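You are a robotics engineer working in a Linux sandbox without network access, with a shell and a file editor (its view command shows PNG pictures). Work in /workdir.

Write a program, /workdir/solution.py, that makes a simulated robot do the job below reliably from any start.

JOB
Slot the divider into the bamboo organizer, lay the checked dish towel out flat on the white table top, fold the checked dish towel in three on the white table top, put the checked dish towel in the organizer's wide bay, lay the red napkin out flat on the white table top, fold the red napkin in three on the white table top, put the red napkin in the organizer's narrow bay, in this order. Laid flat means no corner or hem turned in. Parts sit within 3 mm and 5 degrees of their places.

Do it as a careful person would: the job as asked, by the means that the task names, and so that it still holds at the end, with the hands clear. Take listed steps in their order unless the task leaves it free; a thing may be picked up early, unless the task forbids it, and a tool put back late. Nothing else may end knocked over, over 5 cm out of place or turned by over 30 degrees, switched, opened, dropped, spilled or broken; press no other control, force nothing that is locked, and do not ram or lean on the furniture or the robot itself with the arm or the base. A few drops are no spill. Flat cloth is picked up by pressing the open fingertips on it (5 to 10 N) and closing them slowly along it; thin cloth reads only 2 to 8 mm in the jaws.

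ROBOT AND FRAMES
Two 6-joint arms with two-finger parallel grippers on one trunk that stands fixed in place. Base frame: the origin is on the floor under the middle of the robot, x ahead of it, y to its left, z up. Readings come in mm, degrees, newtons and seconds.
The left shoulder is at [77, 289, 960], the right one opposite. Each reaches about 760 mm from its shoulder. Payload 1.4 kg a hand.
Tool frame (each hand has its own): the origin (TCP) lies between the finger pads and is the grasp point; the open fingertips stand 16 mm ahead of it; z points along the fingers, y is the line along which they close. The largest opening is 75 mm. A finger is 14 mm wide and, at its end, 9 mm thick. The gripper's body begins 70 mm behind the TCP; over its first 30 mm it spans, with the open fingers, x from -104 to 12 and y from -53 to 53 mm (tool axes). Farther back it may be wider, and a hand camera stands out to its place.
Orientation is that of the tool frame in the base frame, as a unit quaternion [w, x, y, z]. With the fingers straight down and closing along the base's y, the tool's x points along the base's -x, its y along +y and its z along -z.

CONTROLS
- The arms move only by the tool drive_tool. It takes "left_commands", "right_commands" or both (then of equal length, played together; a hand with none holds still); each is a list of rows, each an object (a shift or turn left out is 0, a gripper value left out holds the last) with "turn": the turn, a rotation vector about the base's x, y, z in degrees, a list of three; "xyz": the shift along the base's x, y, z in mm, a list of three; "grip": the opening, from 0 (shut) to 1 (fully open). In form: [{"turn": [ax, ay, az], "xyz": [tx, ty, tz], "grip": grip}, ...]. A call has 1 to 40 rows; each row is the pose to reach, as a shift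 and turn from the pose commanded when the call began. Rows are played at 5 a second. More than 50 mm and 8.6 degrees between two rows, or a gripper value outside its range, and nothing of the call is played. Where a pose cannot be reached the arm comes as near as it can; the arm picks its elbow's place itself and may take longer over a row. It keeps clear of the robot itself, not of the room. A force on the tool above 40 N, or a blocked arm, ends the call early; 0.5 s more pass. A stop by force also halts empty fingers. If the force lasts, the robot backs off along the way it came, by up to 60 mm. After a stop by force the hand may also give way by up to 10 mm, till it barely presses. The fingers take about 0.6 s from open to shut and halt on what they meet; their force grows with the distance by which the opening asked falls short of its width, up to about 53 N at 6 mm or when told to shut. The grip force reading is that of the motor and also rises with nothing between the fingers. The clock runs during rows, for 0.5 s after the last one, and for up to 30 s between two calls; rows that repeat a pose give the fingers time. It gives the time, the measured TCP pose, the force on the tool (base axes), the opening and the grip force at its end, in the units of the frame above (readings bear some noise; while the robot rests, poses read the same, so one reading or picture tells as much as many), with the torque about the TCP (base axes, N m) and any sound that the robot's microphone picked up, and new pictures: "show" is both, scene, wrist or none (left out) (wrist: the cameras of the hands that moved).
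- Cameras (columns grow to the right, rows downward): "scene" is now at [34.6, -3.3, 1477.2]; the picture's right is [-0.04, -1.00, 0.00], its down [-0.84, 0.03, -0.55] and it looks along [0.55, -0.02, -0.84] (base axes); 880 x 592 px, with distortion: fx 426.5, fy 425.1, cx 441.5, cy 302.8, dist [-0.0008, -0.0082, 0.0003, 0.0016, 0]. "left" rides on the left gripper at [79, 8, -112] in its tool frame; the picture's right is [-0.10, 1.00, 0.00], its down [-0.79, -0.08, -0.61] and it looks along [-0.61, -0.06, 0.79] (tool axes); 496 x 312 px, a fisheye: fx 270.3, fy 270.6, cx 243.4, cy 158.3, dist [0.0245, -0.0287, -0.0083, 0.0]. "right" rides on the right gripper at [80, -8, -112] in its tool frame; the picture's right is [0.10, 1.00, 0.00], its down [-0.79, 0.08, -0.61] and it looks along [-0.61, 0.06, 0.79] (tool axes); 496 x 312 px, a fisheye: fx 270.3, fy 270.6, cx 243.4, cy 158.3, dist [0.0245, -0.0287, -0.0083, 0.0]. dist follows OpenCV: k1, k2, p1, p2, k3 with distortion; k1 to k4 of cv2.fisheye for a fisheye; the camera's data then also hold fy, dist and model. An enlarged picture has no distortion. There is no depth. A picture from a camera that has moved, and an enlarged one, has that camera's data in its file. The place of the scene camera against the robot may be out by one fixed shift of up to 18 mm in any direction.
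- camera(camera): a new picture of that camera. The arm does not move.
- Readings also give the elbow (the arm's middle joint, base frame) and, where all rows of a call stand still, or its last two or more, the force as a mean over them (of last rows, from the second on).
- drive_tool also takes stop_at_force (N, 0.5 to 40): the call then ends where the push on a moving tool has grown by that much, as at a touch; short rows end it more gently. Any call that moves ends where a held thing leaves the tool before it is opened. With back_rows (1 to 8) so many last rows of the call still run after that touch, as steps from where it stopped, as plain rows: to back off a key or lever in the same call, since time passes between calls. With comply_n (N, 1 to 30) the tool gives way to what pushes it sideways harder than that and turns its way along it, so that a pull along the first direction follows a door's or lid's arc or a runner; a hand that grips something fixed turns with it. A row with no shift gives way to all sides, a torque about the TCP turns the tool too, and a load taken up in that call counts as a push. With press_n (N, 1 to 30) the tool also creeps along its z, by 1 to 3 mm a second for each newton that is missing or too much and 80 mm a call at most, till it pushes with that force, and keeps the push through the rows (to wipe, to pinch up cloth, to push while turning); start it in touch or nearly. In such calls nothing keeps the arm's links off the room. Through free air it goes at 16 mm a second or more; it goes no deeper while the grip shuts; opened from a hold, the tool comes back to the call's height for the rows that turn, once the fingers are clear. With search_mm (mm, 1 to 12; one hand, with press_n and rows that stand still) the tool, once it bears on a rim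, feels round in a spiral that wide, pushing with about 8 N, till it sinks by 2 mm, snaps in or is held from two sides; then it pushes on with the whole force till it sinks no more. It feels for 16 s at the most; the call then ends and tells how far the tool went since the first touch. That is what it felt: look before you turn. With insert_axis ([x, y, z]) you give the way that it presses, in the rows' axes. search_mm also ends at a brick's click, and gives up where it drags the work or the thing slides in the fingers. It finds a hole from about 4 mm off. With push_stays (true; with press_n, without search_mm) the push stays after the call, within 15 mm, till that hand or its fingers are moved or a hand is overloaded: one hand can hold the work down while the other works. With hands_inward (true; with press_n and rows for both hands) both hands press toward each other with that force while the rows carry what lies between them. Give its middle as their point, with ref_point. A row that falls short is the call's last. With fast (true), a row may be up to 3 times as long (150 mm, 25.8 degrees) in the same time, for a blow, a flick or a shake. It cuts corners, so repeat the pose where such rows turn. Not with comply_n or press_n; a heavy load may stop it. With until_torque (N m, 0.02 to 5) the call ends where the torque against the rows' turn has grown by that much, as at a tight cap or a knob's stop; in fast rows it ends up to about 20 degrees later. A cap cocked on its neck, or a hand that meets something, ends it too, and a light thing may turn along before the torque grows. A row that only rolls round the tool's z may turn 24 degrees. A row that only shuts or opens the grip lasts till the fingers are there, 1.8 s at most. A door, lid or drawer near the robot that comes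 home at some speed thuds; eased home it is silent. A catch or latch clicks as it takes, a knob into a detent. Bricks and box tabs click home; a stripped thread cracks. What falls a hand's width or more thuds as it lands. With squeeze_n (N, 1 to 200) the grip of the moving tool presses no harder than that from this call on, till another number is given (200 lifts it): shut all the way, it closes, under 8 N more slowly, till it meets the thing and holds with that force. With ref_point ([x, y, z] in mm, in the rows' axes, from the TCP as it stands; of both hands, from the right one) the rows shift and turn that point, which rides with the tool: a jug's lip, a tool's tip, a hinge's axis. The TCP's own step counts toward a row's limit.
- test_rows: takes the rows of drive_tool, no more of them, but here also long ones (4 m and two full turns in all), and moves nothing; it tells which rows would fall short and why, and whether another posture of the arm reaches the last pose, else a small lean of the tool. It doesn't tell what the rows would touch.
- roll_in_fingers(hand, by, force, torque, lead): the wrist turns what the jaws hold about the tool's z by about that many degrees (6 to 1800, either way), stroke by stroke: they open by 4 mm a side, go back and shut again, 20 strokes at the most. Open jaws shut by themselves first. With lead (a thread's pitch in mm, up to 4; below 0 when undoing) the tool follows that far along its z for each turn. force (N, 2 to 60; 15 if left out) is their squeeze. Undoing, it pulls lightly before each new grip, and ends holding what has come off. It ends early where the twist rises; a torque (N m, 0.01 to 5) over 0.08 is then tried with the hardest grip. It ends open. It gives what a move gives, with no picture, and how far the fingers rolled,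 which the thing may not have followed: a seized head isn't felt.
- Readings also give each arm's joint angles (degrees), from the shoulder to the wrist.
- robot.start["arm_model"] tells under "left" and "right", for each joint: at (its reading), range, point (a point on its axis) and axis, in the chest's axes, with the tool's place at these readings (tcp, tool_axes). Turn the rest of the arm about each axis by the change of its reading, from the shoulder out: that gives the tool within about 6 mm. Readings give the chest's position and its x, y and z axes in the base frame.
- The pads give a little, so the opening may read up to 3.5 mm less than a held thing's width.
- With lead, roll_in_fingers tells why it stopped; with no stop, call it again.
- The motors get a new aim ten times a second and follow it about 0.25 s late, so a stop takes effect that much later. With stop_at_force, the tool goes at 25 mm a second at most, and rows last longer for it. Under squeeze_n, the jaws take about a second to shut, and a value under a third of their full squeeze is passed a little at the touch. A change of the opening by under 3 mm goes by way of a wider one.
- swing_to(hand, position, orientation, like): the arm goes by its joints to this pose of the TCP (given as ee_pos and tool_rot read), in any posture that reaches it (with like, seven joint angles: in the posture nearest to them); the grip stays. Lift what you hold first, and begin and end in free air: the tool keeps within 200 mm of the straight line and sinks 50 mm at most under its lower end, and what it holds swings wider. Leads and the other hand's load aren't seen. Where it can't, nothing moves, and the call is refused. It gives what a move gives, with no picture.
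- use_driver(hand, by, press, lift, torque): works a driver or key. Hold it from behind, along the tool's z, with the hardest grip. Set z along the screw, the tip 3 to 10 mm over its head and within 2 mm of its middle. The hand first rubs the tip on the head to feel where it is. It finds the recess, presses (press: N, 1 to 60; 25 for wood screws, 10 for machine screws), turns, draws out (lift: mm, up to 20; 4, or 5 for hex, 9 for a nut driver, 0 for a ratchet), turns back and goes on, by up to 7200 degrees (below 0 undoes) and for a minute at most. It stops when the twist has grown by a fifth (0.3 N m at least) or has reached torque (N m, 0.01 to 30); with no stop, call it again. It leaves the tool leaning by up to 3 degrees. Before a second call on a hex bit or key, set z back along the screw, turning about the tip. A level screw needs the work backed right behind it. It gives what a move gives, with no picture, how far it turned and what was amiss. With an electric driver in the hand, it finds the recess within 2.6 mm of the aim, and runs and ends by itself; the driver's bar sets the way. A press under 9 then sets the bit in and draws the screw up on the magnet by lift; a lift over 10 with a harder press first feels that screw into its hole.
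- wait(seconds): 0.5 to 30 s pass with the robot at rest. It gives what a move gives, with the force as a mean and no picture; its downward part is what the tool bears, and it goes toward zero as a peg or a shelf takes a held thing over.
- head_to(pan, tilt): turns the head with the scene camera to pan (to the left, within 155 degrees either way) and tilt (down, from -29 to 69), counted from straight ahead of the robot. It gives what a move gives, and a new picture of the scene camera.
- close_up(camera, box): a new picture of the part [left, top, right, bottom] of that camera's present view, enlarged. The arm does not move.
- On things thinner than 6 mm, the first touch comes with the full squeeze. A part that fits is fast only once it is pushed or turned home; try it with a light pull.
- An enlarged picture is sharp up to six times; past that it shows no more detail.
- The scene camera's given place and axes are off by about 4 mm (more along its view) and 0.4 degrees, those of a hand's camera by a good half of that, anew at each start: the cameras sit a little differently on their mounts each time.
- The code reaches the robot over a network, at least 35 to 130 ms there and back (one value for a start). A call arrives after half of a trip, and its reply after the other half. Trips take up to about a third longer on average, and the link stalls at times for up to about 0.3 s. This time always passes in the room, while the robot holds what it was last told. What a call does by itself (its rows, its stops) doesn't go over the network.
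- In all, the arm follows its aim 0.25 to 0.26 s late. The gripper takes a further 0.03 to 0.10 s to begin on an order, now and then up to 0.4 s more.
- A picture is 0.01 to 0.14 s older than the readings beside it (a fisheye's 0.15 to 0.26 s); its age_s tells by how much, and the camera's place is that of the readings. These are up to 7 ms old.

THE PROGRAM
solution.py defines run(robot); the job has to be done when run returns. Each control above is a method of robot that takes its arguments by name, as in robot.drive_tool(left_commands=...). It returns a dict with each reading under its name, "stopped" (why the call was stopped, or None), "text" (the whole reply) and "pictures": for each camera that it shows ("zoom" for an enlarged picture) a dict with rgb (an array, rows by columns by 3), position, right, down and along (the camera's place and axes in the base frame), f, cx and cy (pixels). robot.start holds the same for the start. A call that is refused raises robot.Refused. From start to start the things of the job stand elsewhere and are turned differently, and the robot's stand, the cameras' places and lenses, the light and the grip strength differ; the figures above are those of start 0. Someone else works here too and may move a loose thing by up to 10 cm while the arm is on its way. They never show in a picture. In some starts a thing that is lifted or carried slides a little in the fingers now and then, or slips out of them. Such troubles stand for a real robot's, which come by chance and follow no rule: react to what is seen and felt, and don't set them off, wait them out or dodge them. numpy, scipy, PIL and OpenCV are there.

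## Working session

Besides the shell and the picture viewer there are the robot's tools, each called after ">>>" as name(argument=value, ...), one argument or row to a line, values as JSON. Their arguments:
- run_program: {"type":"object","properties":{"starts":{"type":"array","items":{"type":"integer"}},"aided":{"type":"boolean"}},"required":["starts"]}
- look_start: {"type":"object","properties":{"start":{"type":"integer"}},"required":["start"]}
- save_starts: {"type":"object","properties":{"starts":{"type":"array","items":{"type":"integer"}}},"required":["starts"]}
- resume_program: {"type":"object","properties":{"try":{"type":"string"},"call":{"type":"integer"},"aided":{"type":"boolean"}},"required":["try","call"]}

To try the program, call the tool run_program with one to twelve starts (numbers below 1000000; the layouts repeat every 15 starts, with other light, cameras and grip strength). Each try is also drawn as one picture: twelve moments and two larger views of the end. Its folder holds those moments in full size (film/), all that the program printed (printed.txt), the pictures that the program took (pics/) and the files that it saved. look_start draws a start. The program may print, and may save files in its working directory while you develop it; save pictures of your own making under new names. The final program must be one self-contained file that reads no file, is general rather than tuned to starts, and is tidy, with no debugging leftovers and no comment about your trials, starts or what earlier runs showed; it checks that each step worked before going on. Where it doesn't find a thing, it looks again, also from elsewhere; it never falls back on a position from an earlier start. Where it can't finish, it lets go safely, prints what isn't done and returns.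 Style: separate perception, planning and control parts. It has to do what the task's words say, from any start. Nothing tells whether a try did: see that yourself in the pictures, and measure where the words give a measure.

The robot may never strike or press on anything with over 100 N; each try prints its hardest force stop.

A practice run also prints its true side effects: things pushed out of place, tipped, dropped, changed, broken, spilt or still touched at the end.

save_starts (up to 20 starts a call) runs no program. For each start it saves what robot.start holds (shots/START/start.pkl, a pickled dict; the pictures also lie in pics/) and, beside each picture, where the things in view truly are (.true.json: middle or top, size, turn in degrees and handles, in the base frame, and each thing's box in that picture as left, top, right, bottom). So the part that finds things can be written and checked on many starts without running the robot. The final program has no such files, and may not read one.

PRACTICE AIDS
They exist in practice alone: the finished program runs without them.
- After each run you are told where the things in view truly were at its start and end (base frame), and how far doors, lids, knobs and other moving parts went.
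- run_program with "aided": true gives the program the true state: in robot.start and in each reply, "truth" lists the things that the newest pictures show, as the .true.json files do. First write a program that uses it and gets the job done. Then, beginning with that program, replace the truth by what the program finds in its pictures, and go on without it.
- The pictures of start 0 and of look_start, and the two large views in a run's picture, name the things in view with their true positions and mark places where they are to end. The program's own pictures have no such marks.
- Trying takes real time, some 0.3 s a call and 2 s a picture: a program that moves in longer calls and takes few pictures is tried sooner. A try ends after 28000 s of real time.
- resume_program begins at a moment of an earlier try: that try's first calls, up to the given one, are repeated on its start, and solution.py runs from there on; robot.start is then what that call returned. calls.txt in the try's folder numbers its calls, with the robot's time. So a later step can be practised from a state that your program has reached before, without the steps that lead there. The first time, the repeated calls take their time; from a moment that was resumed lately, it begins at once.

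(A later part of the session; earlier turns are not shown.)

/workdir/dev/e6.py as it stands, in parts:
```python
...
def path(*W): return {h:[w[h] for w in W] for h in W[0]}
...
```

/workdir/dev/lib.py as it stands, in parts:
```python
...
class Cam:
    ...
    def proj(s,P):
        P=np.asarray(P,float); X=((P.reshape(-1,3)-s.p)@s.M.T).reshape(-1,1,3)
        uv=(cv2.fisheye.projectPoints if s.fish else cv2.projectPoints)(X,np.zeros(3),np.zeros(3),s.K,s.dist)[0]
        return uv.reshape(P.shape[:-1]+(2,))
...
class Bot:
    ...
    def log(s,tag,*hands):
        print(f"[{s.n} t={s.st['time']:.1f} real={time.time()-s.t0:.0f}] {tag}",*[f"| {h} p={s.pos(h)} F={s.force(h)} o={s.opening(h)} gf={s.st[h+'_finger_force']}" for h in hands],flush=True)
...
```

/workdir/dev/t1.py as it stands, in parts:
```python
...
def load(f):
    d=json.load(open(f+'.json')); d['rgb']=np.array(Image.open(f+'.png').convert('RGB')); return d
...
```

```bash
cd /workdir; cat dev/ctl.py; cat dev/e6.py; cat dev/mk.sh dev/show.sh dev/sheet.py dev/t1.py; cat dev/kin.py
```

```text
def leaned(hand,p,M,m=3):
    """M, leaned away from the arm's foot just as far as reaching p needs."""
    if margin(hand,p,M)>=m: return M
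    axis=heading(azim(hand,p)-90)
    for a in range(4,84,4):
        if margin(hand,p,rot(axis,a)@M)>=m:
            lo,hi=a-4,a
            for _ in range(4):
                mid=(lo+hi)/2
                if margin(hand,p,rot(axis,mid)@M)>=m: hi=mid
                else: lo=mid
            return rot(axis,hi)@M
    return M
def blend(a,b,t):
    return a[0]+(b[0]-a[0])*t, R.from_rotvec(np.radians(rotvec(b[1]@a[1].T))*t).as_matrix()@a[1]
class Bot2(Bot):
    def __init__(s,robot):
        super().__init__(robot); s.roll={'left':0.0,'right':0.0}
    def move(s,ways,step=42,turn=7.5,hold=0,**kw):
        hands=list(ways); n=len(ways[hands[0]]); steps=step if isinstance(step,(list,tuple)) else [step]*n
        cur={h:(s.pos(h),s.rot(h)) for h in hands}; fine=[(dict(cur),{h:None for h in hands},0.0)]
        for k in range(n):
            goal={}; grip={}
            for h in hands:
                p,m,g=(tuple(ways[h][k])+(None,None))[:3]
                goal[h]=(cur[h][0] if p is None else np.array(p,float),cur[h][1] if m is None else m); grip[h]=g
            cnt=max(1,*[int(np.linalg.norm(goal[h][0]-cur[h][0])/12)+1 for h in hands],*[int(np.linalg.norm(rotvec(goal[h][1]@cur[h][1].T))/4)+1 for h in hands])
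            for i in range(1,cnt+1):
                pose={}
                for h in hands:
                    p,m=blend(cur[h],goal[h],i/cnt); pose[h]=(p,leaned(h,p,m,3 if len(fine)>2 else 1))
                prev=fine[-1][0]
                dt=max(max(np.linalg.norm(pose[h][0]-prev[h][0])/steps[k],np.linalg.norm(rotvec(pose[h][1]@prev[h][1].T))/turn) for h in hands)
                fine.append((pose,grip,fine[-1][2]+dt+1e-6))
            cur=goal
        T=np.array([f[2] for f in fine]); total=T[-1]
        if total>1.2 and max(steps[0],steps[-1])>16:
            m=max(1,int(np.ceil(total-1.0))); ts=np.r_[0.35*min(1,total/2),np.linspace(0.35*min(1,total/2),total-0.4*min(1,total/2),m+2)[1:],total] if total>2.5 else np.linspace(0,total,int(np.ceil(total))+2)[1:]
        else: ts=np.linspace(0,total,int(np.ceil(total))+1)[1:]
        plan={h:[] for h in hands}
        for t in ts:
            i=int(np.clip(np.searchsorted(T,t),1,len(T)-1)); u=(t-T[i-1])/(T[i]-T[i-1])
            for h in hands: plan[h].append(blend(fine[i-1][0][h],fine[i][0][h],min(u,1))+(fine[i][1][h],))
        for h in hands: plan[h]+=[plan[h][-1]]*hold
        return s.rows(plan,**kw)
    def still(s,grips,n=1,**kw):
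        return s.rows({h:[(s.pos(h),s.rot(h),g)]*n for h,g in grips.items()},**kw)
    def shift(s,d,**kw): return s.move({h:[(s.pos(h)+v,None)] for h,v in d.items()},**kw)
    def pose(s,h,tip,yaw,pitch,g=None):
        M=tool(yaw,pitch,s.roll[h]); return (np.asarray(tip,float)-16*M[:,2],M,g)
    def tip(s,h): return s.pos(h)+16*s.rot(h)[:,2]
    def level(s,hands,press,width):
        for size in (2.0,1.3,0.9,0.6,None):
            d={}
            for h in hands:
                ax=unit(np.cross(s.rot(h)[:,1],UP)); F=max(s.force(h)[2],4)
                share=np.array(s.st[h+'_ft_torque'])@ax/F/((width/2+3)/1000)
                if abs(share)>0.5: d[h]=(ax,np.clip(share,-1,1))
            if not d or size is None: break
            s.rows({h:[(s.pos(h),(rot(d[h][0],d[h][1]*size) if h in d else np.eye(3))@s.rot(h),None)]*2 for h in hands},press_n=press)
        for h in hands:
            s.roll[h]=0.3*s.roll[h]+0.7*np.degrees(np.arcsin(s.rot(h)[2,1]))
        return size
    def pinch(s,G,width=38,press=7,via=None):
        """G: hand -> (xy, yaw)"""
        pit={h:min_pitch(h,np.r_[G[h][0],775],G[h][1],m=3) for h in G}
        at=lambda h,z,g=None: s.pose(h,np.r_[G[h][0],z],G[h][1],pit[h],g)
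        s.move({h:[at(h,830,width/75),at(h,762)] for h in G},step=[42,30])
        s.move({h:[at(h,744)] for h in G},step=9)
        s.still({h:None for h in G},4,press_n=press)
        it=s.level(list(G),press,width)
        s.rows({h:[(s.pos(h),s.rot(h),width/75*k) for k in (0.66,0.33,0,0)] for h in G},press_n=press)
        if any(s.opening(h)>8 for h in G): s.still({h:0 for h in G},2)
        s.shift({h:[0,0,18] for h in G},step=6)
        print('  pinch',it,{h:(G[h][0].round(),round(G[h][1]),pit[h],round(s.roll[h],1),s.opening(h)) for h in G},f't={s.st["time"]:.0f}',flush=True)
        return {h:s.opening(h)>0.45 for h in G}
    def grasp(s,G,**kw):
        for k in range(3):
            ok=s.pinch(G,**kw); G={h:v for h,v in G.items() if not ok[h]}
            if not G: return True
        raise RuntimeError('pinch failed')
    def park(s,hands=SIDE):
        s.move({h:[(s.pos(h)*[1,1,0]+[0,0,max(s.pos(h)[2],850)],None),PARK[h]] for h in hands})
import os,re
def corners(b,name):
    b.call('camera',camera='scene'); t=b.truth(name); C=np.array(t['corners']); print('  corners',C.tolist(),np.linalg.norm(C-np.roll(C,1,0),axis=1),'top',t['top_z'],flush=True)
    b.zoom([[290,-150,740],[290,270,740],[590,-150,740],[590,270,740]],5)
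    o=np.argsort(C[:,0]); n=o[:2][np.argsort(C[o[:2],1])]; f=o[2:][np.argsort(C[o[2:],1])]
    return dict(nr=C[n[0],:2],nl=C[n[1],:2],fr=C[f[0],:2],fl=C[f[1],:2])
def pair(b,x,y,z,span,pitch=15,g=None,toe=20):
    return {h:b.pose(h,[x,y+span/2*SIDE[h],z],-toe*SIDE[h],pitch,g) for h in SIDE}
def path(*W): return {h:[w[h] for w in W] for h in W[0]}
def span(b): return np.linalg.norm(b.tip('left')-b.tip('right'))
def lift_lay(b,yc,full,V):
    s0=min(span(b),full-40)
    b.move(path(pair(b,400,yc,900,s0,10),pair(b,400,yc,1030,s0,25)),step=30)
    s=s0
    while s<full+10:
        s=min(s+30,full-10) if s<full-15 else s+8
        b.move(path(pair(b,400,yc,1030,s,25)),step=8,hold=1)
        pull=b.force('right')[1]-b.force('left')[1]; print(f'   span {s:.0f} {span(b):.0f} pull {pull:.1f}')
        if pull>7: break
    b.call('camera',camera='scene')
    s=span(b)-V.get('slack',6)
    b.move(path(pair(b,280,yc,990,s,10),pair(b,280,yc,870,s,10)),step=30,hold=1)
    b.move(path(pair(b,380,yc,785,s),pair(b,535,yc,756,s,20),pair(b,558,yc,746,s,20)),step=[25,25,10]); b.log('laid','left','right')
    b.still({h:0.3 for h in SIDE},2)
    b.move({h:[(b.pos(h)+[5,12*SIDE[h],25],None)] for h in SIDE},step=12)
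    b.park()
def fold(b,C,side,V):
    """side +1: the left edge goes over to the right"""
    n,f=(C['nl'],C['fl']) if side>0 else (C['nr'],C['fr'])
    u=unit(f-n); w=np.array([u[1],-u[0]])*side; L=V['L']
    hn,hf=('right','left') if side>0 else ('left','right')
    ins=V.get('ins',10)
    if V.get('one'):
        h='left' if side>0 else 'right'; P={h:(n+f)/2+w*ins}
    else: P={hn:n+(u+w)*ins,hf:f+(-u+w)*ins}
    G={h:(P[h],azim(h,P[h])) for h in P}
    b.move({h:[b.pose(h,np.r_[P[h]*0.7+PARK[h][0][:2]*0.3,900],G[h][1],15)] for h in P})
    b.grasp(G)
    P={h:b.tip(h)[:2] for h in P}; travel=2*L/3-2*ins-V.get('short',8)
    W={h:[] for h in P}
    for h in P:
        e=P[h]+w*travel
        for a in np.linspace(0,np.pi,9)[1:]:
            q=P[h]+w*travel*(1-np.cos(a))/2; z=746+V.get('h',0.7)*travel/2*np.sin(a)+(4 if side<0 else 0)*a/np.pi
            yaw=G[h][1]+(azim(h,e)-G[h][1])*a/np.pi
            W[h].append(b.pose(h,np.r_[q,z],yaw,min_pitch(h,np.r_[q,z+25],yaw,m=3)))
    b.move(W,step=20); b.log('folded',*P); b.call('camera',camera='scene')
    b.still({h:0.25 for h in P},2)
    b.move({h:[(b.pos(h)+np.r_[w*10,25],None)] for h in P},step=12)
    b.move({h:[(b.pos(h)+[0,0,70],None),PARK[h]] for h in P})
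def run(robot):
    k=int(re.search(r'start(\d+)',os.getcwd()).group(1))
    V={1:dict(),2:dict(one=1),3:dict(h=0.45,along=1),7:dict(ins=6,along=1),11:dict(h=0.9),12:dict(ins=15,along=1,w=60),13:dict(one=1,h=0.45,w=70),14:dict(w=70,short=16)}[k%15]; V['L']=384; print(V)
    b=Bot2(robot); b.move({h:[PARK[h]+(0.5,)] for h in SIDE}); b.call('head_to',pan=0,tilt=56)
    C=corners(b,'towel')
    G={'right':(C['nr']+[11,11],25),'left':(C['nl']+[16,3],-25)}
    b.move({h:[b.pose(h,[380,150*SIDE[h]+30,900],G[h][1],10)] for h in G})
    b.grasp(G); lift_lay(b,62,364,V)
    C=corners(b,'towel')
    if V.get('along'):
        G={'right':(C['nr']+[10,10],20),'left':(C['nl']+[10,-10],-20)}
        b.grasp(G); lift_lay(b,62,364,V); C=corners(b,'towel')
    fold(b,C,1,V); C1=corners(b,'towel')
    fold(b,C,-1,V); corners(b,'towel')
    n=(C['nr']+C['nl'])/2; f=(C['fr']+C['fl'])/2; u=unit(f-n); h='right'
    if V.get('along'): G={h:(n+u*14,-90)}; ins=14
    else: G={h:(n+u*16,0)}; ins=16
    if V.get('along'): G={h:(n+u*14,90)}
    yaw=G[h][1]
    b.move({h:[b.pose(h,[330,-100,900],yaw*0.7,5)]})
    b.grasp(G,width=V.get('w',45))
    p=b.tip(h)
    b.move({h:[b.pose(h,p+[60,0,140],yaw,0),b.pose(h,[450,p[1]-20,1060],yaw,0)]},step=22,hold=2,show='both'); b.zoom([[450,60,1060],[450,0,780],[450,120,780]],30)
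    b.move({h:[b.pose(h,[560,-260,1065],yaw,0)]},step=22,hold=4,show='both'); print(b.truth('towel'))
    Lh=256-ins
    W=[b.pose(h,[598,-260,744+Lh+12],yaw,0)]+[b.pose(h,[613-Lh*t*1.0-(8 if t<1 else 0),-260,748+Lh*(1-t)],yaw,0) for t in (0.1,0.5,0.9,1.0)]
    b.move({h:W},step=15,show='both')
    b.still({h:0.25},2); b.shift({h:[0,0,70]},step=15); b.park([h])
    b.call('camera',camera='scene'); print(b.truth('towel')); b.zoom([[320,-480,740],[650,-160,790],[320,-160,740],[650,-480,790]],5)
#!/bin/bash
# concatenate the given dev files into solution.py
cd /workdir/dev; cat "$@" > ../solution.py
#!/bin/bash
# show.sh cols width pattern [run]
cd /workdir; d=${4:-$(ls -d runs/*/ | tail -1)}; date; echo $d; cut -c1-260 $d/printed.txt | head -${HEAD:-70}
python3 dev/sheet.py dev/s.png $1 $2 $(ls $d/pics/*.png | grep -E "$3" | tail -n ${N:-16})
import sys,glob,os
from PIL import Image, ImageDraw
# usage: sheet.py out cols width files...
out,cols,w=sys.argv[1],int(sys.argv[2]),int(sys.argv[3]); fs=sys.argv[4:]
ims=[Image.open(f).convert('RGB') for f in fs]; h=int(w*2/3)
S=Image.new('RGB',(cols*w,((len(ims)+cols-1)//cols)*h)); D=ImageDraw.Draw(S)
for k,(f,im) in enumerate(zip(fs,ims)):
    s=min(w/im.width,h/im.height); S.paste(im.resize((int(im.width*s),int(im.height*s)),Image.LANCZOS),((k%cols)*w,(k//cols)*h))
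    D.text(((k%cols)*w+3,(k//cols)*h+2),os.path.basename(f)[:-4],fill=(0,255,0))
S.save(out)
import sys; sys.path.insert(0,'dev')
from lib import *
import json
from PIL import Image
def load(f):
    d=json.load(open(f+'.json')); d['rgb']=np.array(Image.open(f+'.png').convert('RGB')); return d
if __name__=='__main__':
    A=[load('runs/006_start0/pics/087_right'),load('runs/006_start0/pics/086_right')]
    im=np.hstack([cv2.resize(a['rgb'][80:312,110:390],None,fx=3,fy=3,interpolation=cv2.INTER_CUBIC) for a in A])
    im=np.clip((im/255.)**0.6*255,0,255).astype(np.uint8)
    Image.fromarray(im).save('dev/s.png')
import numpy as np, pickle
from scipy.spatial.transform import Rotation as R
from scipy.optimize import least_squares
class Arm:
    def __init__(s,m,chest=(0,0,960)):
        k=[0,1,3,4,5,6]
        s.at=np.array(m['at'])[k]; s.rng=np.array(m['range'])[k]; s.pt=np.array(m['point'])[k]+chest; s.ax=np.array(m['axis'])[k]
        s.ax/=np.linalg.norm(s.ax,axis=1)[:,None]
        s.tcp=np.array(m['tcp'])+chest; s.rot=R.from_matrix(np.array(m['tool_axes']).T).as_matrix()
    def fk(s,q,pts=False):
        M=np.eye(3); t=np.zeros(3); P=[]
        for a,p,d in zip(s.ax,s.pt,np.radians(q-s.at)):
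            P.append(M@p+t)
            K=np.array([[0,-a[2],a[1]],[a[2],0,-a[0]],[-a[1],a[0],0]]); Q=np.eye(3)+np.sin(d)*K+(1-np.cos(d))*K@K
            t=M@(p-Q@p)+t; M=M@Q
        if pts: return P
        return M@s.tcp+t, M@s.rot
    def ik(s,p,rot,q0=None):
        q0=np.clip(s.at if q0 is None else q0,s.rng[:,0]+.1,s.rng[:,1]-.1)
        def f(q):
            a,b=s.fk(q); return np.r_[a-p,300*R.from_matrix(b@rot.T).as_rotvec()]
        o=least_squares(f,q0,bounds=(s.rng[:,0],s.rng[:,1]),xtol=1e-4,ftol=1e-6)
        return o.x,np.linalg.norm(o.fun)
DOWN=np.array([[-1,0,0],[0,1,0],[0,0,-1.]])
if __name__=='__main__':
    d=pickle.load(open('shots/0/start.pkl','rb'))
    A=Arm(d['arm_model']['left'])
    print(np.round(A.fk(np.array([0,0,90,90,90,0.]),True),1), A.fk(np.array([0,0,90,90,90,0.])))
    print(A.fk(np.array([-19.6,-0.4,92.4,87.6,90.1,-19.4])))
    for tilt in (-20,0,15,30,45,60,75,90):
        print('tilt',tilt)
        rot=R.from_euler('y',-tilt,degrees=True).as_matrix()@DOWN
        for z in (756,800,900,1000,1100,1200,1300):
            ok=[r for r in range(100,860,20) if A.ik(np.array([60+r,300,z]),rot,np.array([0,30,80,60,90,0.]))[1]<1]
            print('  z',z,(ok[0],ok[-1]) if ok else None,end='')
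        print()
```

View /workdir/start0/pics/000_scene.png

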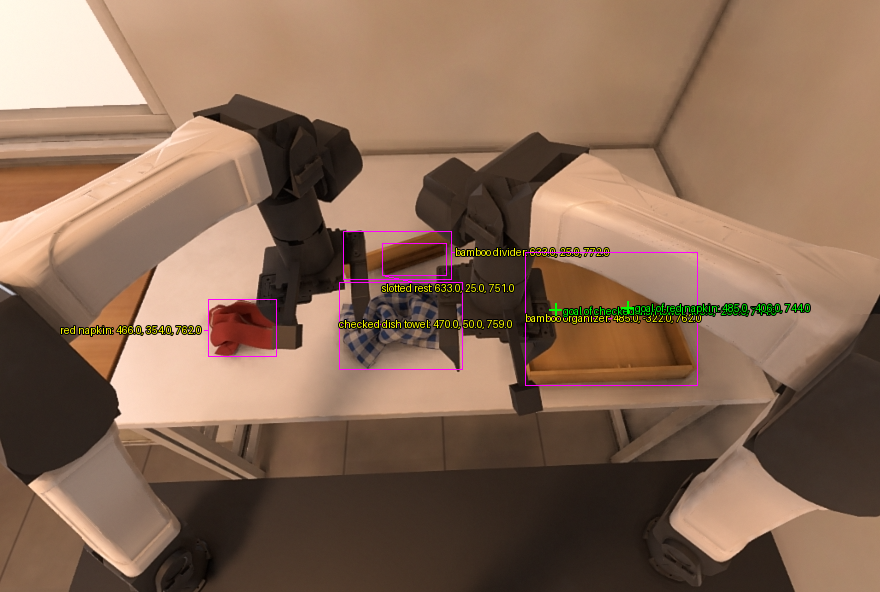

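```bash
cd /workdir; HEAD=60 dev/show.sh 4 440 . runs/010_start3; cp dev/s.png dev/m0.png; HEAD=40 dev/show.sh 4 440 . runs/010_start14
```

```text
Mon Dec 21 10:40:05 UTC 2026
runs/010_start3
{'h': 0.45, 'along': 1, 'L': 384}
  corners [[371.0, 108.0, 741.0], [403.0, -46.0, 741.0], [545.0, -16.0, 748.0], [517.0, 165.0, 743.0]] [156.7 157.3 145.3 183.2] top 799.0
    stopped: stopped in row 5 (left hand): the arm was blocked (arm near the other arm); the commanded 
    ! left hand out of reach, approached as far as the arm can: row 9 (row 9: the arm would meet the other arm; short by 6.0 mm and 0.0 degrees)
    ! left hand out of reach, approached as far as the arm can: row 1 (row 1: the arm would meet the other arm; short by 4.0 mm and 0.0 degrees)
  pinch 2.0 {'right': (array([414., -35.]), 25, 0, np.float64(0.2), 0.1), 'left': (array([387., 111.]), -25, 0, np.float64(-0.2), 0.0)} t=14
    ! left hand out of reach, approached as far as the arm can: row 1 (row 1: the arm would meet the other arm; short by 8.0 mm and 0.0 degrees)
    ! right hand out of reach, approached as far as the arm can: row 1 (row 1: the arm would meet the other arm; short by 9.0 mm and 0.0 degrees)
    stopped: stopped in row 1 (left hand): the arm was blocked (arm near the other arm); the commanded 
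    stopped: stopped in row 1 (left hand): the arm was blocked (arm near the other arm); the commanded 
    ! left hand out of reach, approached as far as the arm can: row 2 (row 2: the arm would meet the other arm; short by 5.0 mm and 0.0 degrees)
  pinch 2.0 {'right': (array([414., -35.]), 25, 0, np.float64(0.3), 0.0), 'left': (array([387., 111.]), -25, 0, np.float64(-0.3), 0.0)} t=21
    ! left hand out of reach, approached as far as the arm can: row 1 (row 1: the arm would meet the other arm; short by 14.0 mm and 0.0 degrees)
    stopped: stopped in row 1 (left hand): the arm was blocked (arm near the other arm); the commanded 
    stopped: stopped in row 2 (left hand): the arm was blocked (arm near the other arm); the commanded 
  pinch 1.3 {'right': (array([414., -35.]), 25, 0, np.float64(0.3), 1.2), 'left': (array([387., 111.]), -25, 0, np.float64(0.4), 2.2)} t=33
   span 202 205 pull 3.4
   span 232 233 pull 1.8
   span 262 263 pull 2.0
   span 292 287 pull 3.5
   span 322 308 pull 7.0
   span 352 325 pull 15.1
[31 t=50.2 real=97] laid | left p=[550.3 227.3 765.1] F=[-2.7 -4.8  1.6] o=1.9 gf=51.7 | right p=[ 551.6 -100.3  764.1] F=[-5.4  4.3  5.9] o=3.0 gf=10.7
  corners [[466.0, 157.0, 752.0], [500.0, -109.0, 741.0], [609.0, -125.0, 741.0], [582.0, 217.0, 765.0]] [131.2 268.4 110.2 343.9] top 779.0
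    stopped: stopped in row 4 (right hand): the held thing left the tool; the commanded pose is now the
  pinch None {'right': (array([510., -99.]), 20, 4, np.float64(1.9), 0.2), 'left': (array([476., 147.]), -20, 0, np.float64(-0.3), 2.0)} t=75
  pinch None {'right': (array([510., -99.]), 20, 4, np.float64(4.3), 3.4)} t=91
   span 274 275 pull 3.7
   span 304 303 pull 3.7
   span 334 322 pull 5.4
   span 354 333 pull 12.8
[62 t=106.0 real=199] laid | left p=[551.9 227.4 763.9] F=[-2.3 -2.9  1.8] o=2.0 gf=52.1 | right p=[ 552.3 -107.3  763.5] F=[-4.9  1.9  4.9] o=4.1 gf=8.6
  corners [[452.0, 220.0, 745.0], [533.0, -133.0, 759.0], [633.0, -111.0, 771.0], [570.0, 223.0, 757.0]] [118.6 362.4 103.1 340.2] top 771.0
    stopped: stopped in row 2 (right hand): the held thing left the tool; the commanded pose is now the
  pinch 0.6 {'right': (array([462., 210.]), 52, 40, np.float64(1.2), 2.2), 'left': (array([560., 213.]), -10, 6, np.float64(-0.6), 1.4)} t=133
    ! left hand out of reach, approached as far as the arm can: row 5 (row 5: the arm would meet the other arm; short by 17.0 mm and 2.0 degrees)
    ! right hand out of reach, approached as far as the arm can: row 5 (row 5: the arm would meet the other arm; short by 10.0 mm and 2.0 degrees)
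[78 t=134.2 real=245] folded | right p=[465.3 147.3 802.3] F=[ 2.4  1.4 -1.4] o=2.2 gf=51.3 | left p=[550.6 165.2 806.3] F=[-6.9  3.   0.7] o=1.4 gf=52.3
    ! right hand out of reach, approached as far as the arm can: row 1 (row 1: the arm would meet the other arm; short by 5.0 mm and 0.0 degrees)
    ! right hand out of reach, approached as far as the arm can: row 1 (row 1: the arm would meet the other arm; short by 9.0 mm and 0.0 degrees)
  corners [[454.0, 188.0, 745.0], [535.0, -122.0, 751.0], [628.0, -98.0, 768.0], [556.0, 182.0, 759.0]] [103.1 320.5  97.5 289.2] top 782.0
    ! left hand out of reach, approached as far as the arm can: row 2 (row 2: the arm would meet the other arm; short by 3.0 mm and 0.0 degrees)
    ! left hand out of reach, approached as far as the arm can: row 1 (row 1: the arm would meet the other arm; short by 8.0 mm and 1.0 degrees)
    ! right hand out of reach, approached as far as the arm can: row 1 (row 1: the arm would meet the other arm; short by 9.0 mm and 1.0 degrees)
    stopped: stopped in row 1 (left hand): the arm was blocked (hand on the other arm); the commanded p
    stopped: stopped in row 2 (left hand): the arm was blocked (hand on the other arm); the commanded p
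  pinch 2.0 {'left': (array([ 541., -121.]), -41, 38, np.float64(-1.3), 0.0), 'right': (array([ 621., -103.]), 19, 28, np.float64(3.8), 0.1)} t=144
    ! left hand out of reach, approached as far as the arm can: row 1 (row 1: the arm would meet the other arm; short by 10.0 mm and 1.0 degrees)
    ! right hand out of reach, approached as far as the arm can: row 1 (row 1: the arm would meet the other arm; short by 4.0 mm and 0.0 degrees)
    stopped: stopped in row 1 (left hand): the arm was blocked (hand on the other arm); the commanded p
  pinch 2.0 {'left': (array([ 541., -121.]), -41, 38, np.float64(-1.3), 0.1), 'right': (array([ 621., -103.]), 19, 28, np.float64(4.9), 0.2)} t=151
    ! left hand out of reach, approached as far as the arm can: row 1 (row 1: the arm would meet the other arm; short by 12.0 mm and 1.0 degrees)
    ! right hand out of reach, approached as far as the arm can: row 1 (row 1: the arm would meet the other arm; short by 8.0 mm and 1.0 degrees)
    ! left hand out of reach, approached as far as the arm can: row 1 (row 1: the arm would meet the other arm; short by 6.0 mm and 1.0 degrees)
    stopped: stopped in row 1 (right hand): the arm was blocked (forearm on the other arm); the command
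    ! the right forearm leant on something, up to 5 N
  pinch None {'left': (array([ 541., -121.]), -41, 38, np.float64(-3.3), 0.0), 'right': (array([ 621., -103.]), 19, 28, np.float64(5.9), 0.2)} t=161
Traceback (most recent call last):
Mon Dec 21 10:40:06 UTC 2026
runs/010_start14
{'w': 70, 'short': 16, 'L': 384}
  corners [[371.0, 108.0, 741.0], [403.0, -46.0, 741.0], [545.0, -16.0, 748.0], [517.0, 165.0, 743.0]] [156.7 157.3 145.3 183.2] top 799.0
    stopped: stopped in row 5 (left hand): the arm was blocked (arm near the other arm); the commanded 
    ! right hand out of reach, approached as far as the arm can: row 10 (row 10: the arm would meet the other arm; short by 9.0 mm and 0.0 degrees)
    ! left hand out of reach, approached as far as the arm can: row 2 (row 2: the arm would meet the other arm; short by 3.0 mm and 0.0 degrees)
  pinch 2.0 {'right': (array([414., -35.]), 25, 0, np.float64(0.0), 0.2), 'left': (array([387., 111.]), -25, 0, np.float64(-0.2), 0.0)} t=14
    ! left hand out of reach, approached as far as the arm can: row 1 (row 1: the arm would meet the other arm; short by 9.0 mm and 0.0 degrees)
    ! right hand out of reach, approached as far as the arm can: row 1 (row 1: the arm would meet the other arm; short by 7.0 mm and 0.0 degrees)
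    stopped: stopped in row 1 (left hand): the arm was blocked (arm near the other arm); the commanded 
    stopped: stopped in row 2 (left hand): the arm was blocked (arm near the other arm); the commanded 
  pinch 2.0 {'right': (array([414., -35.]), 25, 0, np.float64(0.0), 0.1), 'left': (array([387., 111.]), -25, 0, np.float64(-0.3), 0.0)} t=23
    ! left hand out of reach, approached as far as the arm can: row 1 (row 1: the arm would meet the other arm; short by 8.0 mm and 0.0 degrees)
    ! right hand out of reach, approached as far as the arm can: row 1 (row 1: the arm would meet the other arm; short by 14.0 mm and 0.0 degrees)
    stopped: stopped in row 1 (left hand): the arm was blocked (arm near the other arm); the commanded 
    ! right hand out of reach, approached as far as the arm can: row 4 (row 4: the arm would meet the other arm; short by 4.0 mm and 0.0 degrees)
  pinch 2.0 {'right': (array([414., -35.]), 25, 0, np.float64(-0.0), 2.0), 'left': (array([387., 111.]), -25, 0, np.float64(-0.3), 1.9)} t=35
   span 202 202 pull 0.2
   span 232 231 pull 4.1
   span 262 262 pull 1.5
   span 292 293 pull 3.4
   span 322 323 pull 2.7
   span 352 350 pull 1.4
   span 360 356 pull 2.9
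   span 368 362 pull 4.6
   span 376 369 pull 7.3
[33 t=55.3 real=100] laid | left p=[550.3 244.1 763.4] F=[-4.5 -2.9  4.7] o=1.9 gf=8.7 | right p=[ 553.5 -122.4  760.4] F=[-5.2  0.2  1.6] o=2.3 gf=7.7
  corners [[338.0, -62.0, 741.0], [596.0, -94.0, 756.0], [578.0, 263.0, 756.0], [404.0, 317.0, 741.0]] [384.7 260.4 357.5 182.8] top 771.0
    ! left hand out of reach, approached as far as the arm can: row 7 (row 7: the arm would meet the other arm; short by 19.0 mm and 1.0 degrees)
    ! the right forearm leant on something, up to 19 N
    ! the left forearm leant on something, up to 85 N
    ! hardest press of base, trunk or arm so far: 79 N
    stopped: stopped in row 11 (left hand): the arm was blocked (forearm on the other arm); the command
    ! the left forearm leant on something, up to 18 N
    ! hardest press of base, trunk or arm so far: 79 N
    ! the right forearm leant on something, up to 28 N
    ! hardest press of base, trunk or arm so far: 79 N
    ! the left forearm leant on something, up to 36 N
    ! hardest press of base, trunk or arm so far: 79 N
    stopped: stopped in row 3 (right hand): the arm was blocked (forearm on the other arm); the command
  pinch 2.0 {'right': (array([411., 304.]), 60, 54, np.float64(-0.5), 0.0), 'left': (array([565., 256.]), -5, 6, np.float64(0.2), 0.1)} t=76
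```

View /workdir/dev/m0.png

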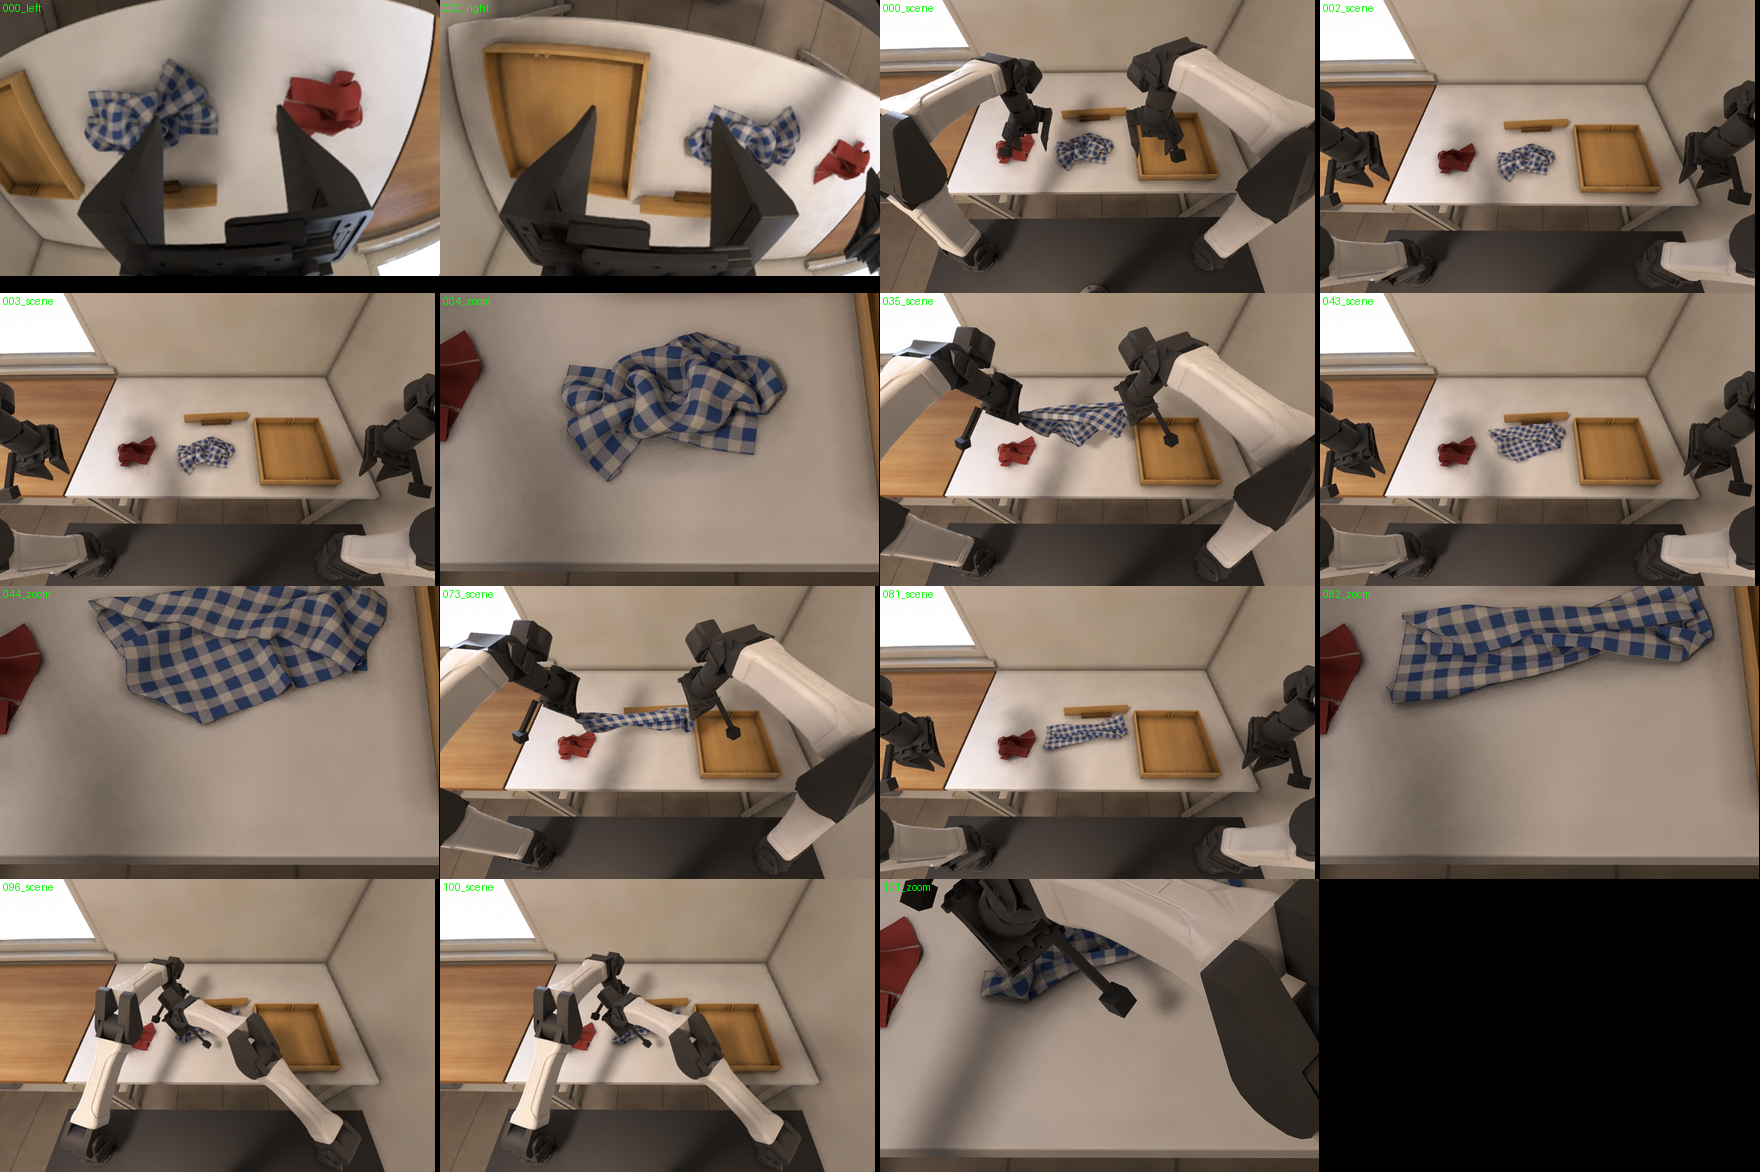

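View /workdir/dev/s.png

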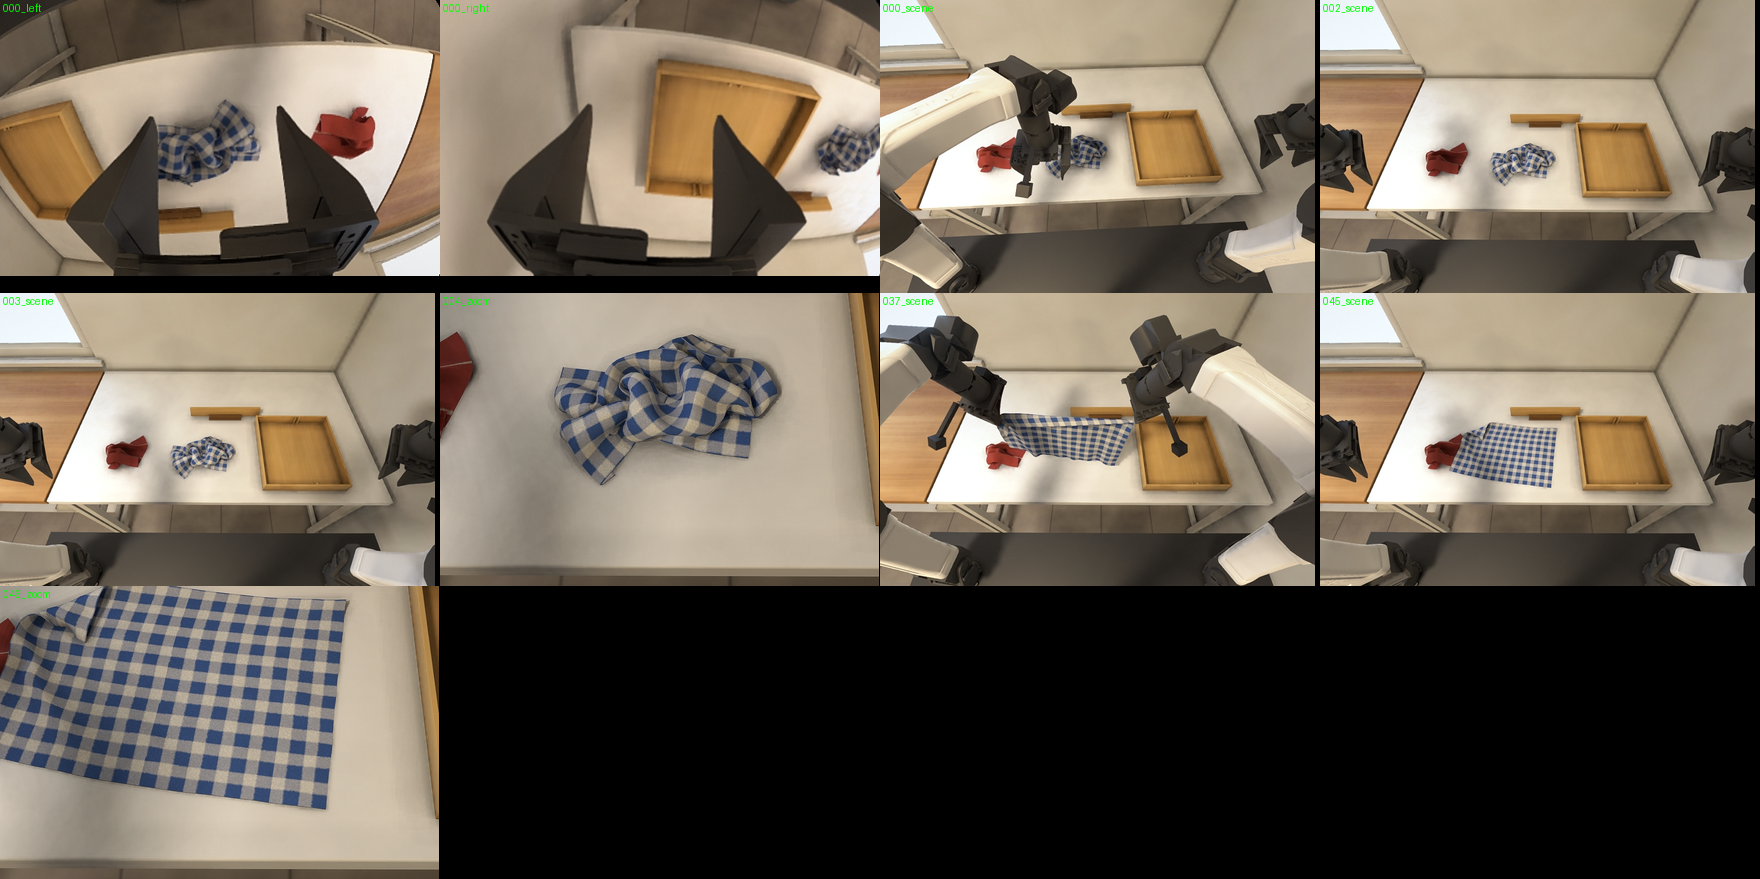

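```bash
cd /workdir; ls runs/008_start0/pics | grep png | tr '\n' ' '; ls runs/009_start1/pics | grep png | tr '\n' ' '; grep -n -i -E "short|meet|blocked" runs/010_start14/calls.txt | head -5; head -c 1500 runs/010_start14/calls.txt; python3 -c "
import pickle
d=pickle.load(open('shots/0/start.pkl','rb'));print(d['arm_model']); print(d['text'][:3000])"
```

```text
064_scene.png 070_zoom.png 072_zoom.png 075_zoom.png 078_zoom.png 154_zoom.png 155_scene.png 000_left.png 000_right.png 000_scene.png 002_scene.png 003_zoom.png 004_zoom.png 014_zoom.png 015_left.png 016_zoom.png 017_right.png 027_zoom.png 029_left.png 030_zoom.png 031_right.png 043_zoom.png 044_left.png 057_zoom.png 058_right.png 1 2.6 s drive_tool
2 3.8 s head_to
3 3.9 s camera
4 4.0 s close_up
5 6.6 s drive_tool
6 8.0 s drive_tool
7 10.6 s drive_tool
8 12.0 s drive_tool
9 13.6 s drive_tool
10 14.5 s drive_tool
11 15.3 s drive_tool
12 16.1 s drive_tool
13 17.5 s drive_tool
14 21.9 s drive_tool
15 23.3 s drive_tool
16 24.6 s drive_tool
17 25.3 s drive_tool
18 26.7 s drive_tool
19 33.5 s drive_tool
20 34.9 s drive_tool
21 38.0 s drive_tool
22 39.1 s drive_tool
23 40.4 s drive_tool
24 41.6 s drive_tool
25 42.8 s drive_tool
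26 44.0 s drive_tool
27 45.2 s drive_tool
28 46.1 s drive_tool
29 47.1 s drive_tool
30 48.1 s drive_tool
31 48.2 s camera
32 51.2 s drive_tool
33 55.3 s drive_tool
34 56.5 s drive_tool
35 58.0 s drive_tool
36 61.4 s drive_tool
37 61.5 s camera
38 61.6 s close_up
39 65.3 s drive_tool
40 67.3 s drive_tool
41 71.0 s drive_tool
42 72.3 s drive_tool
43 75.1 s drive_tool
44 76.3 s drive_tool
45 77.5 s drive_tool
46 79.9 s drive_tool
47 81.3 s drive_tool
48 82.2 s drive_tool
49 83.2 s drive_tool
50 84.2 s drive_tool
51 85.4 s drive_tool
52 88.0 s drive_tool
53 89.7 s drive_tool
54 91.0 s drive_tool
55 92.2 s drive_tool
56 93.6 s drive_tool
57 95.2 s drive_tool
58 96.6 s drive_tool
{'left': {'at': [31.61, 16.99, 0.0, 80.77, 81.97, 89.56, 31.3], 'range': [[-148.0, 173.0], [-88.0, 118.0], [0.0, 0.0], [2.0, 175.0], [-88.0, 88.0], [2.0, 178.0], [-118.0, 118.0]], 'point': [[60.0, 300.0, -40.9], [77.0, 289.5, 0.0], [77.0, 289.5, 0.0], [142.7, 249.1, 252.5], [356.4, 117.6, 278.9], [390.3, 96.7, 205.0], [356.7, 117.1, 169.6]], 'axis': [[0.0, 0.0, -1.0], [0.5241, 0.8517, 0.0], [0.0, 0.0, 0.0], [0.5241, 0.8517, 0.0], [0.5241, 0.8517, 0.0], [0.8517, -0.5241, 0.0047], [0.0, 0.0089, 1.0]], 'slides': [False, False, False, False, False, False, False], 'tcp': [312.7, 116.2, 38.6], 'tool_axes': [[-1.0, 0.0054, -0.0001], [0.0054, 0.9999, -0.0089], [0.0, -0.0089, -1.0]]}, 'right': {'at': [41.19, 11.12, 0.0, 88.05, 80.57, 89.72, 40.94], 'range': [[-148.0, 173.0], [-88.0, 118.0], [0.0, 0.0], [2.0, 175.0], [-88.0, 88.0], [2.0, 178.0], [-118.0, 118.0]], 'point': [[60.0, -300.0, -40.9], [75.0, -286.8, 0.0], [75.0, -286.8, 0.0], [113.4, -253.3, 259.0], [302.6, -87.7, 279.2], [332.6, -61.5, 205.4], [302.8, -87.2, 169.9]], 'axis': [[0.0, 0.0, 1.0], [-0.6586, 0.7525, 0.0], [0.0, 0.0, 0.0], [-0.6586, 0.7525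, 0.0], [-0.6586, 0.7525, 0.0], [-0.7525, -0.6586, -0.0046], [0.0002, 0.0068, -1.0]], 'slides': [False, False, False, False, False, False, False], 'tcp': [258.9, -86.6, 38.9], 'tool_axes': [[-1.0, -0.0044, -0.0002], [-0.0044, 1.0, 0.0067], [0.0002, 0.0068, -1.0]]}}
time: 0.0
left_ee_pos: [312.6, 116.4, 998.6]
left_tool_rot: [0.0, 0.003, 1.0, -0.005]
left_wrist_force: [0.0, -0.4, 0.3]
left_ft_torque: [0.0, 0.04, 0.03]
left_opening: 75.0
left_finger_force: 0.2
left_joint angles: [31.6, 17.0, 0.0, 80.8, 82.0, 89.6, 31.3]
left_elbow: [143.6, 249.0, 1215.0]
right_ee_pos: [258.9, -86.6, 998.8]
right_tool_rot: [0.0, -0.003, 1.0, 0.003]
right_wrist_force: [0.1, -0.3, 0.2]
right_ft_torque: [0.02, 0.01, -0.01]
right_opening: 75.0
right_finger_force: 0.0
right_joint angles: [41.2, 11.1, 0.0, 88.0, 80.6, 89.7, 40.9]
right_elbow: [112.5, -251.7, 1217.3]
chest position: [-0.1, 0.1, 960.0]
chest axes: [[1.0, 0.0004, 0.0], [-0.0004, 1.0, 0.0], [0.0, 0.0, 1.0]]
head pan, tilt: [-2.4, 56.8]
```

```bash
cd /workdir; cat > dev/t3.py <<'E'
import sys; sys.path.insert(0,'dev')
from t1 import *
def top(c,x0,x1,y0,y1,res=1.0,z=741):
    X,Y=np.meshgrid(np.arange(x1,x0,-res),np.arange(y1,y0,-res),indexing='ij')
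    uv=c.proj(np.dstack([X,Y,np.full_like(X,z)])).astype(np.float32)
    return cv2.remap(c.rgb,uv[...,0],uv[...,1],cv2.INTER_LINEAR)
ims=[]
for f in ['runs/010_start14/pics/046_zoom','runs/008_start0/pics/154_zoom']:
    c=Cam(load(f)); T=top(c,300.,620.,-170.,330.,0.6)
    L=np.log(T.astype(float)+3); a=cv2.GaussianBlur(L[...,2]-L[...,0],(0,0),1.5); g=cv2.GaussianBlur(L[...,1]-(L[...,0]+L[...,2])/2,(0,0),1.5)
    a0=np.median(a[-40:,300:600]); print(a0,np.percentile(a-a0,[5,25,50,75,95]).round(3).tolist())
    A=np.clip(128+(a-a0)*900,0,255).astype(np.uint8)
    ims.append(np.hstack([T,np.dstack([A]*3)]))
Image.fromarray(np.vstack(ims)).save('dev/s.png')
E
python3 dev/t3.py
```

```text
-0.16700780122094577 [-0.057, -0.012, 0.076, 0.169, 0.876]
-0.2784567686316048 [-0.225, -0.119, -0.069, 0.059, 0.722]
```

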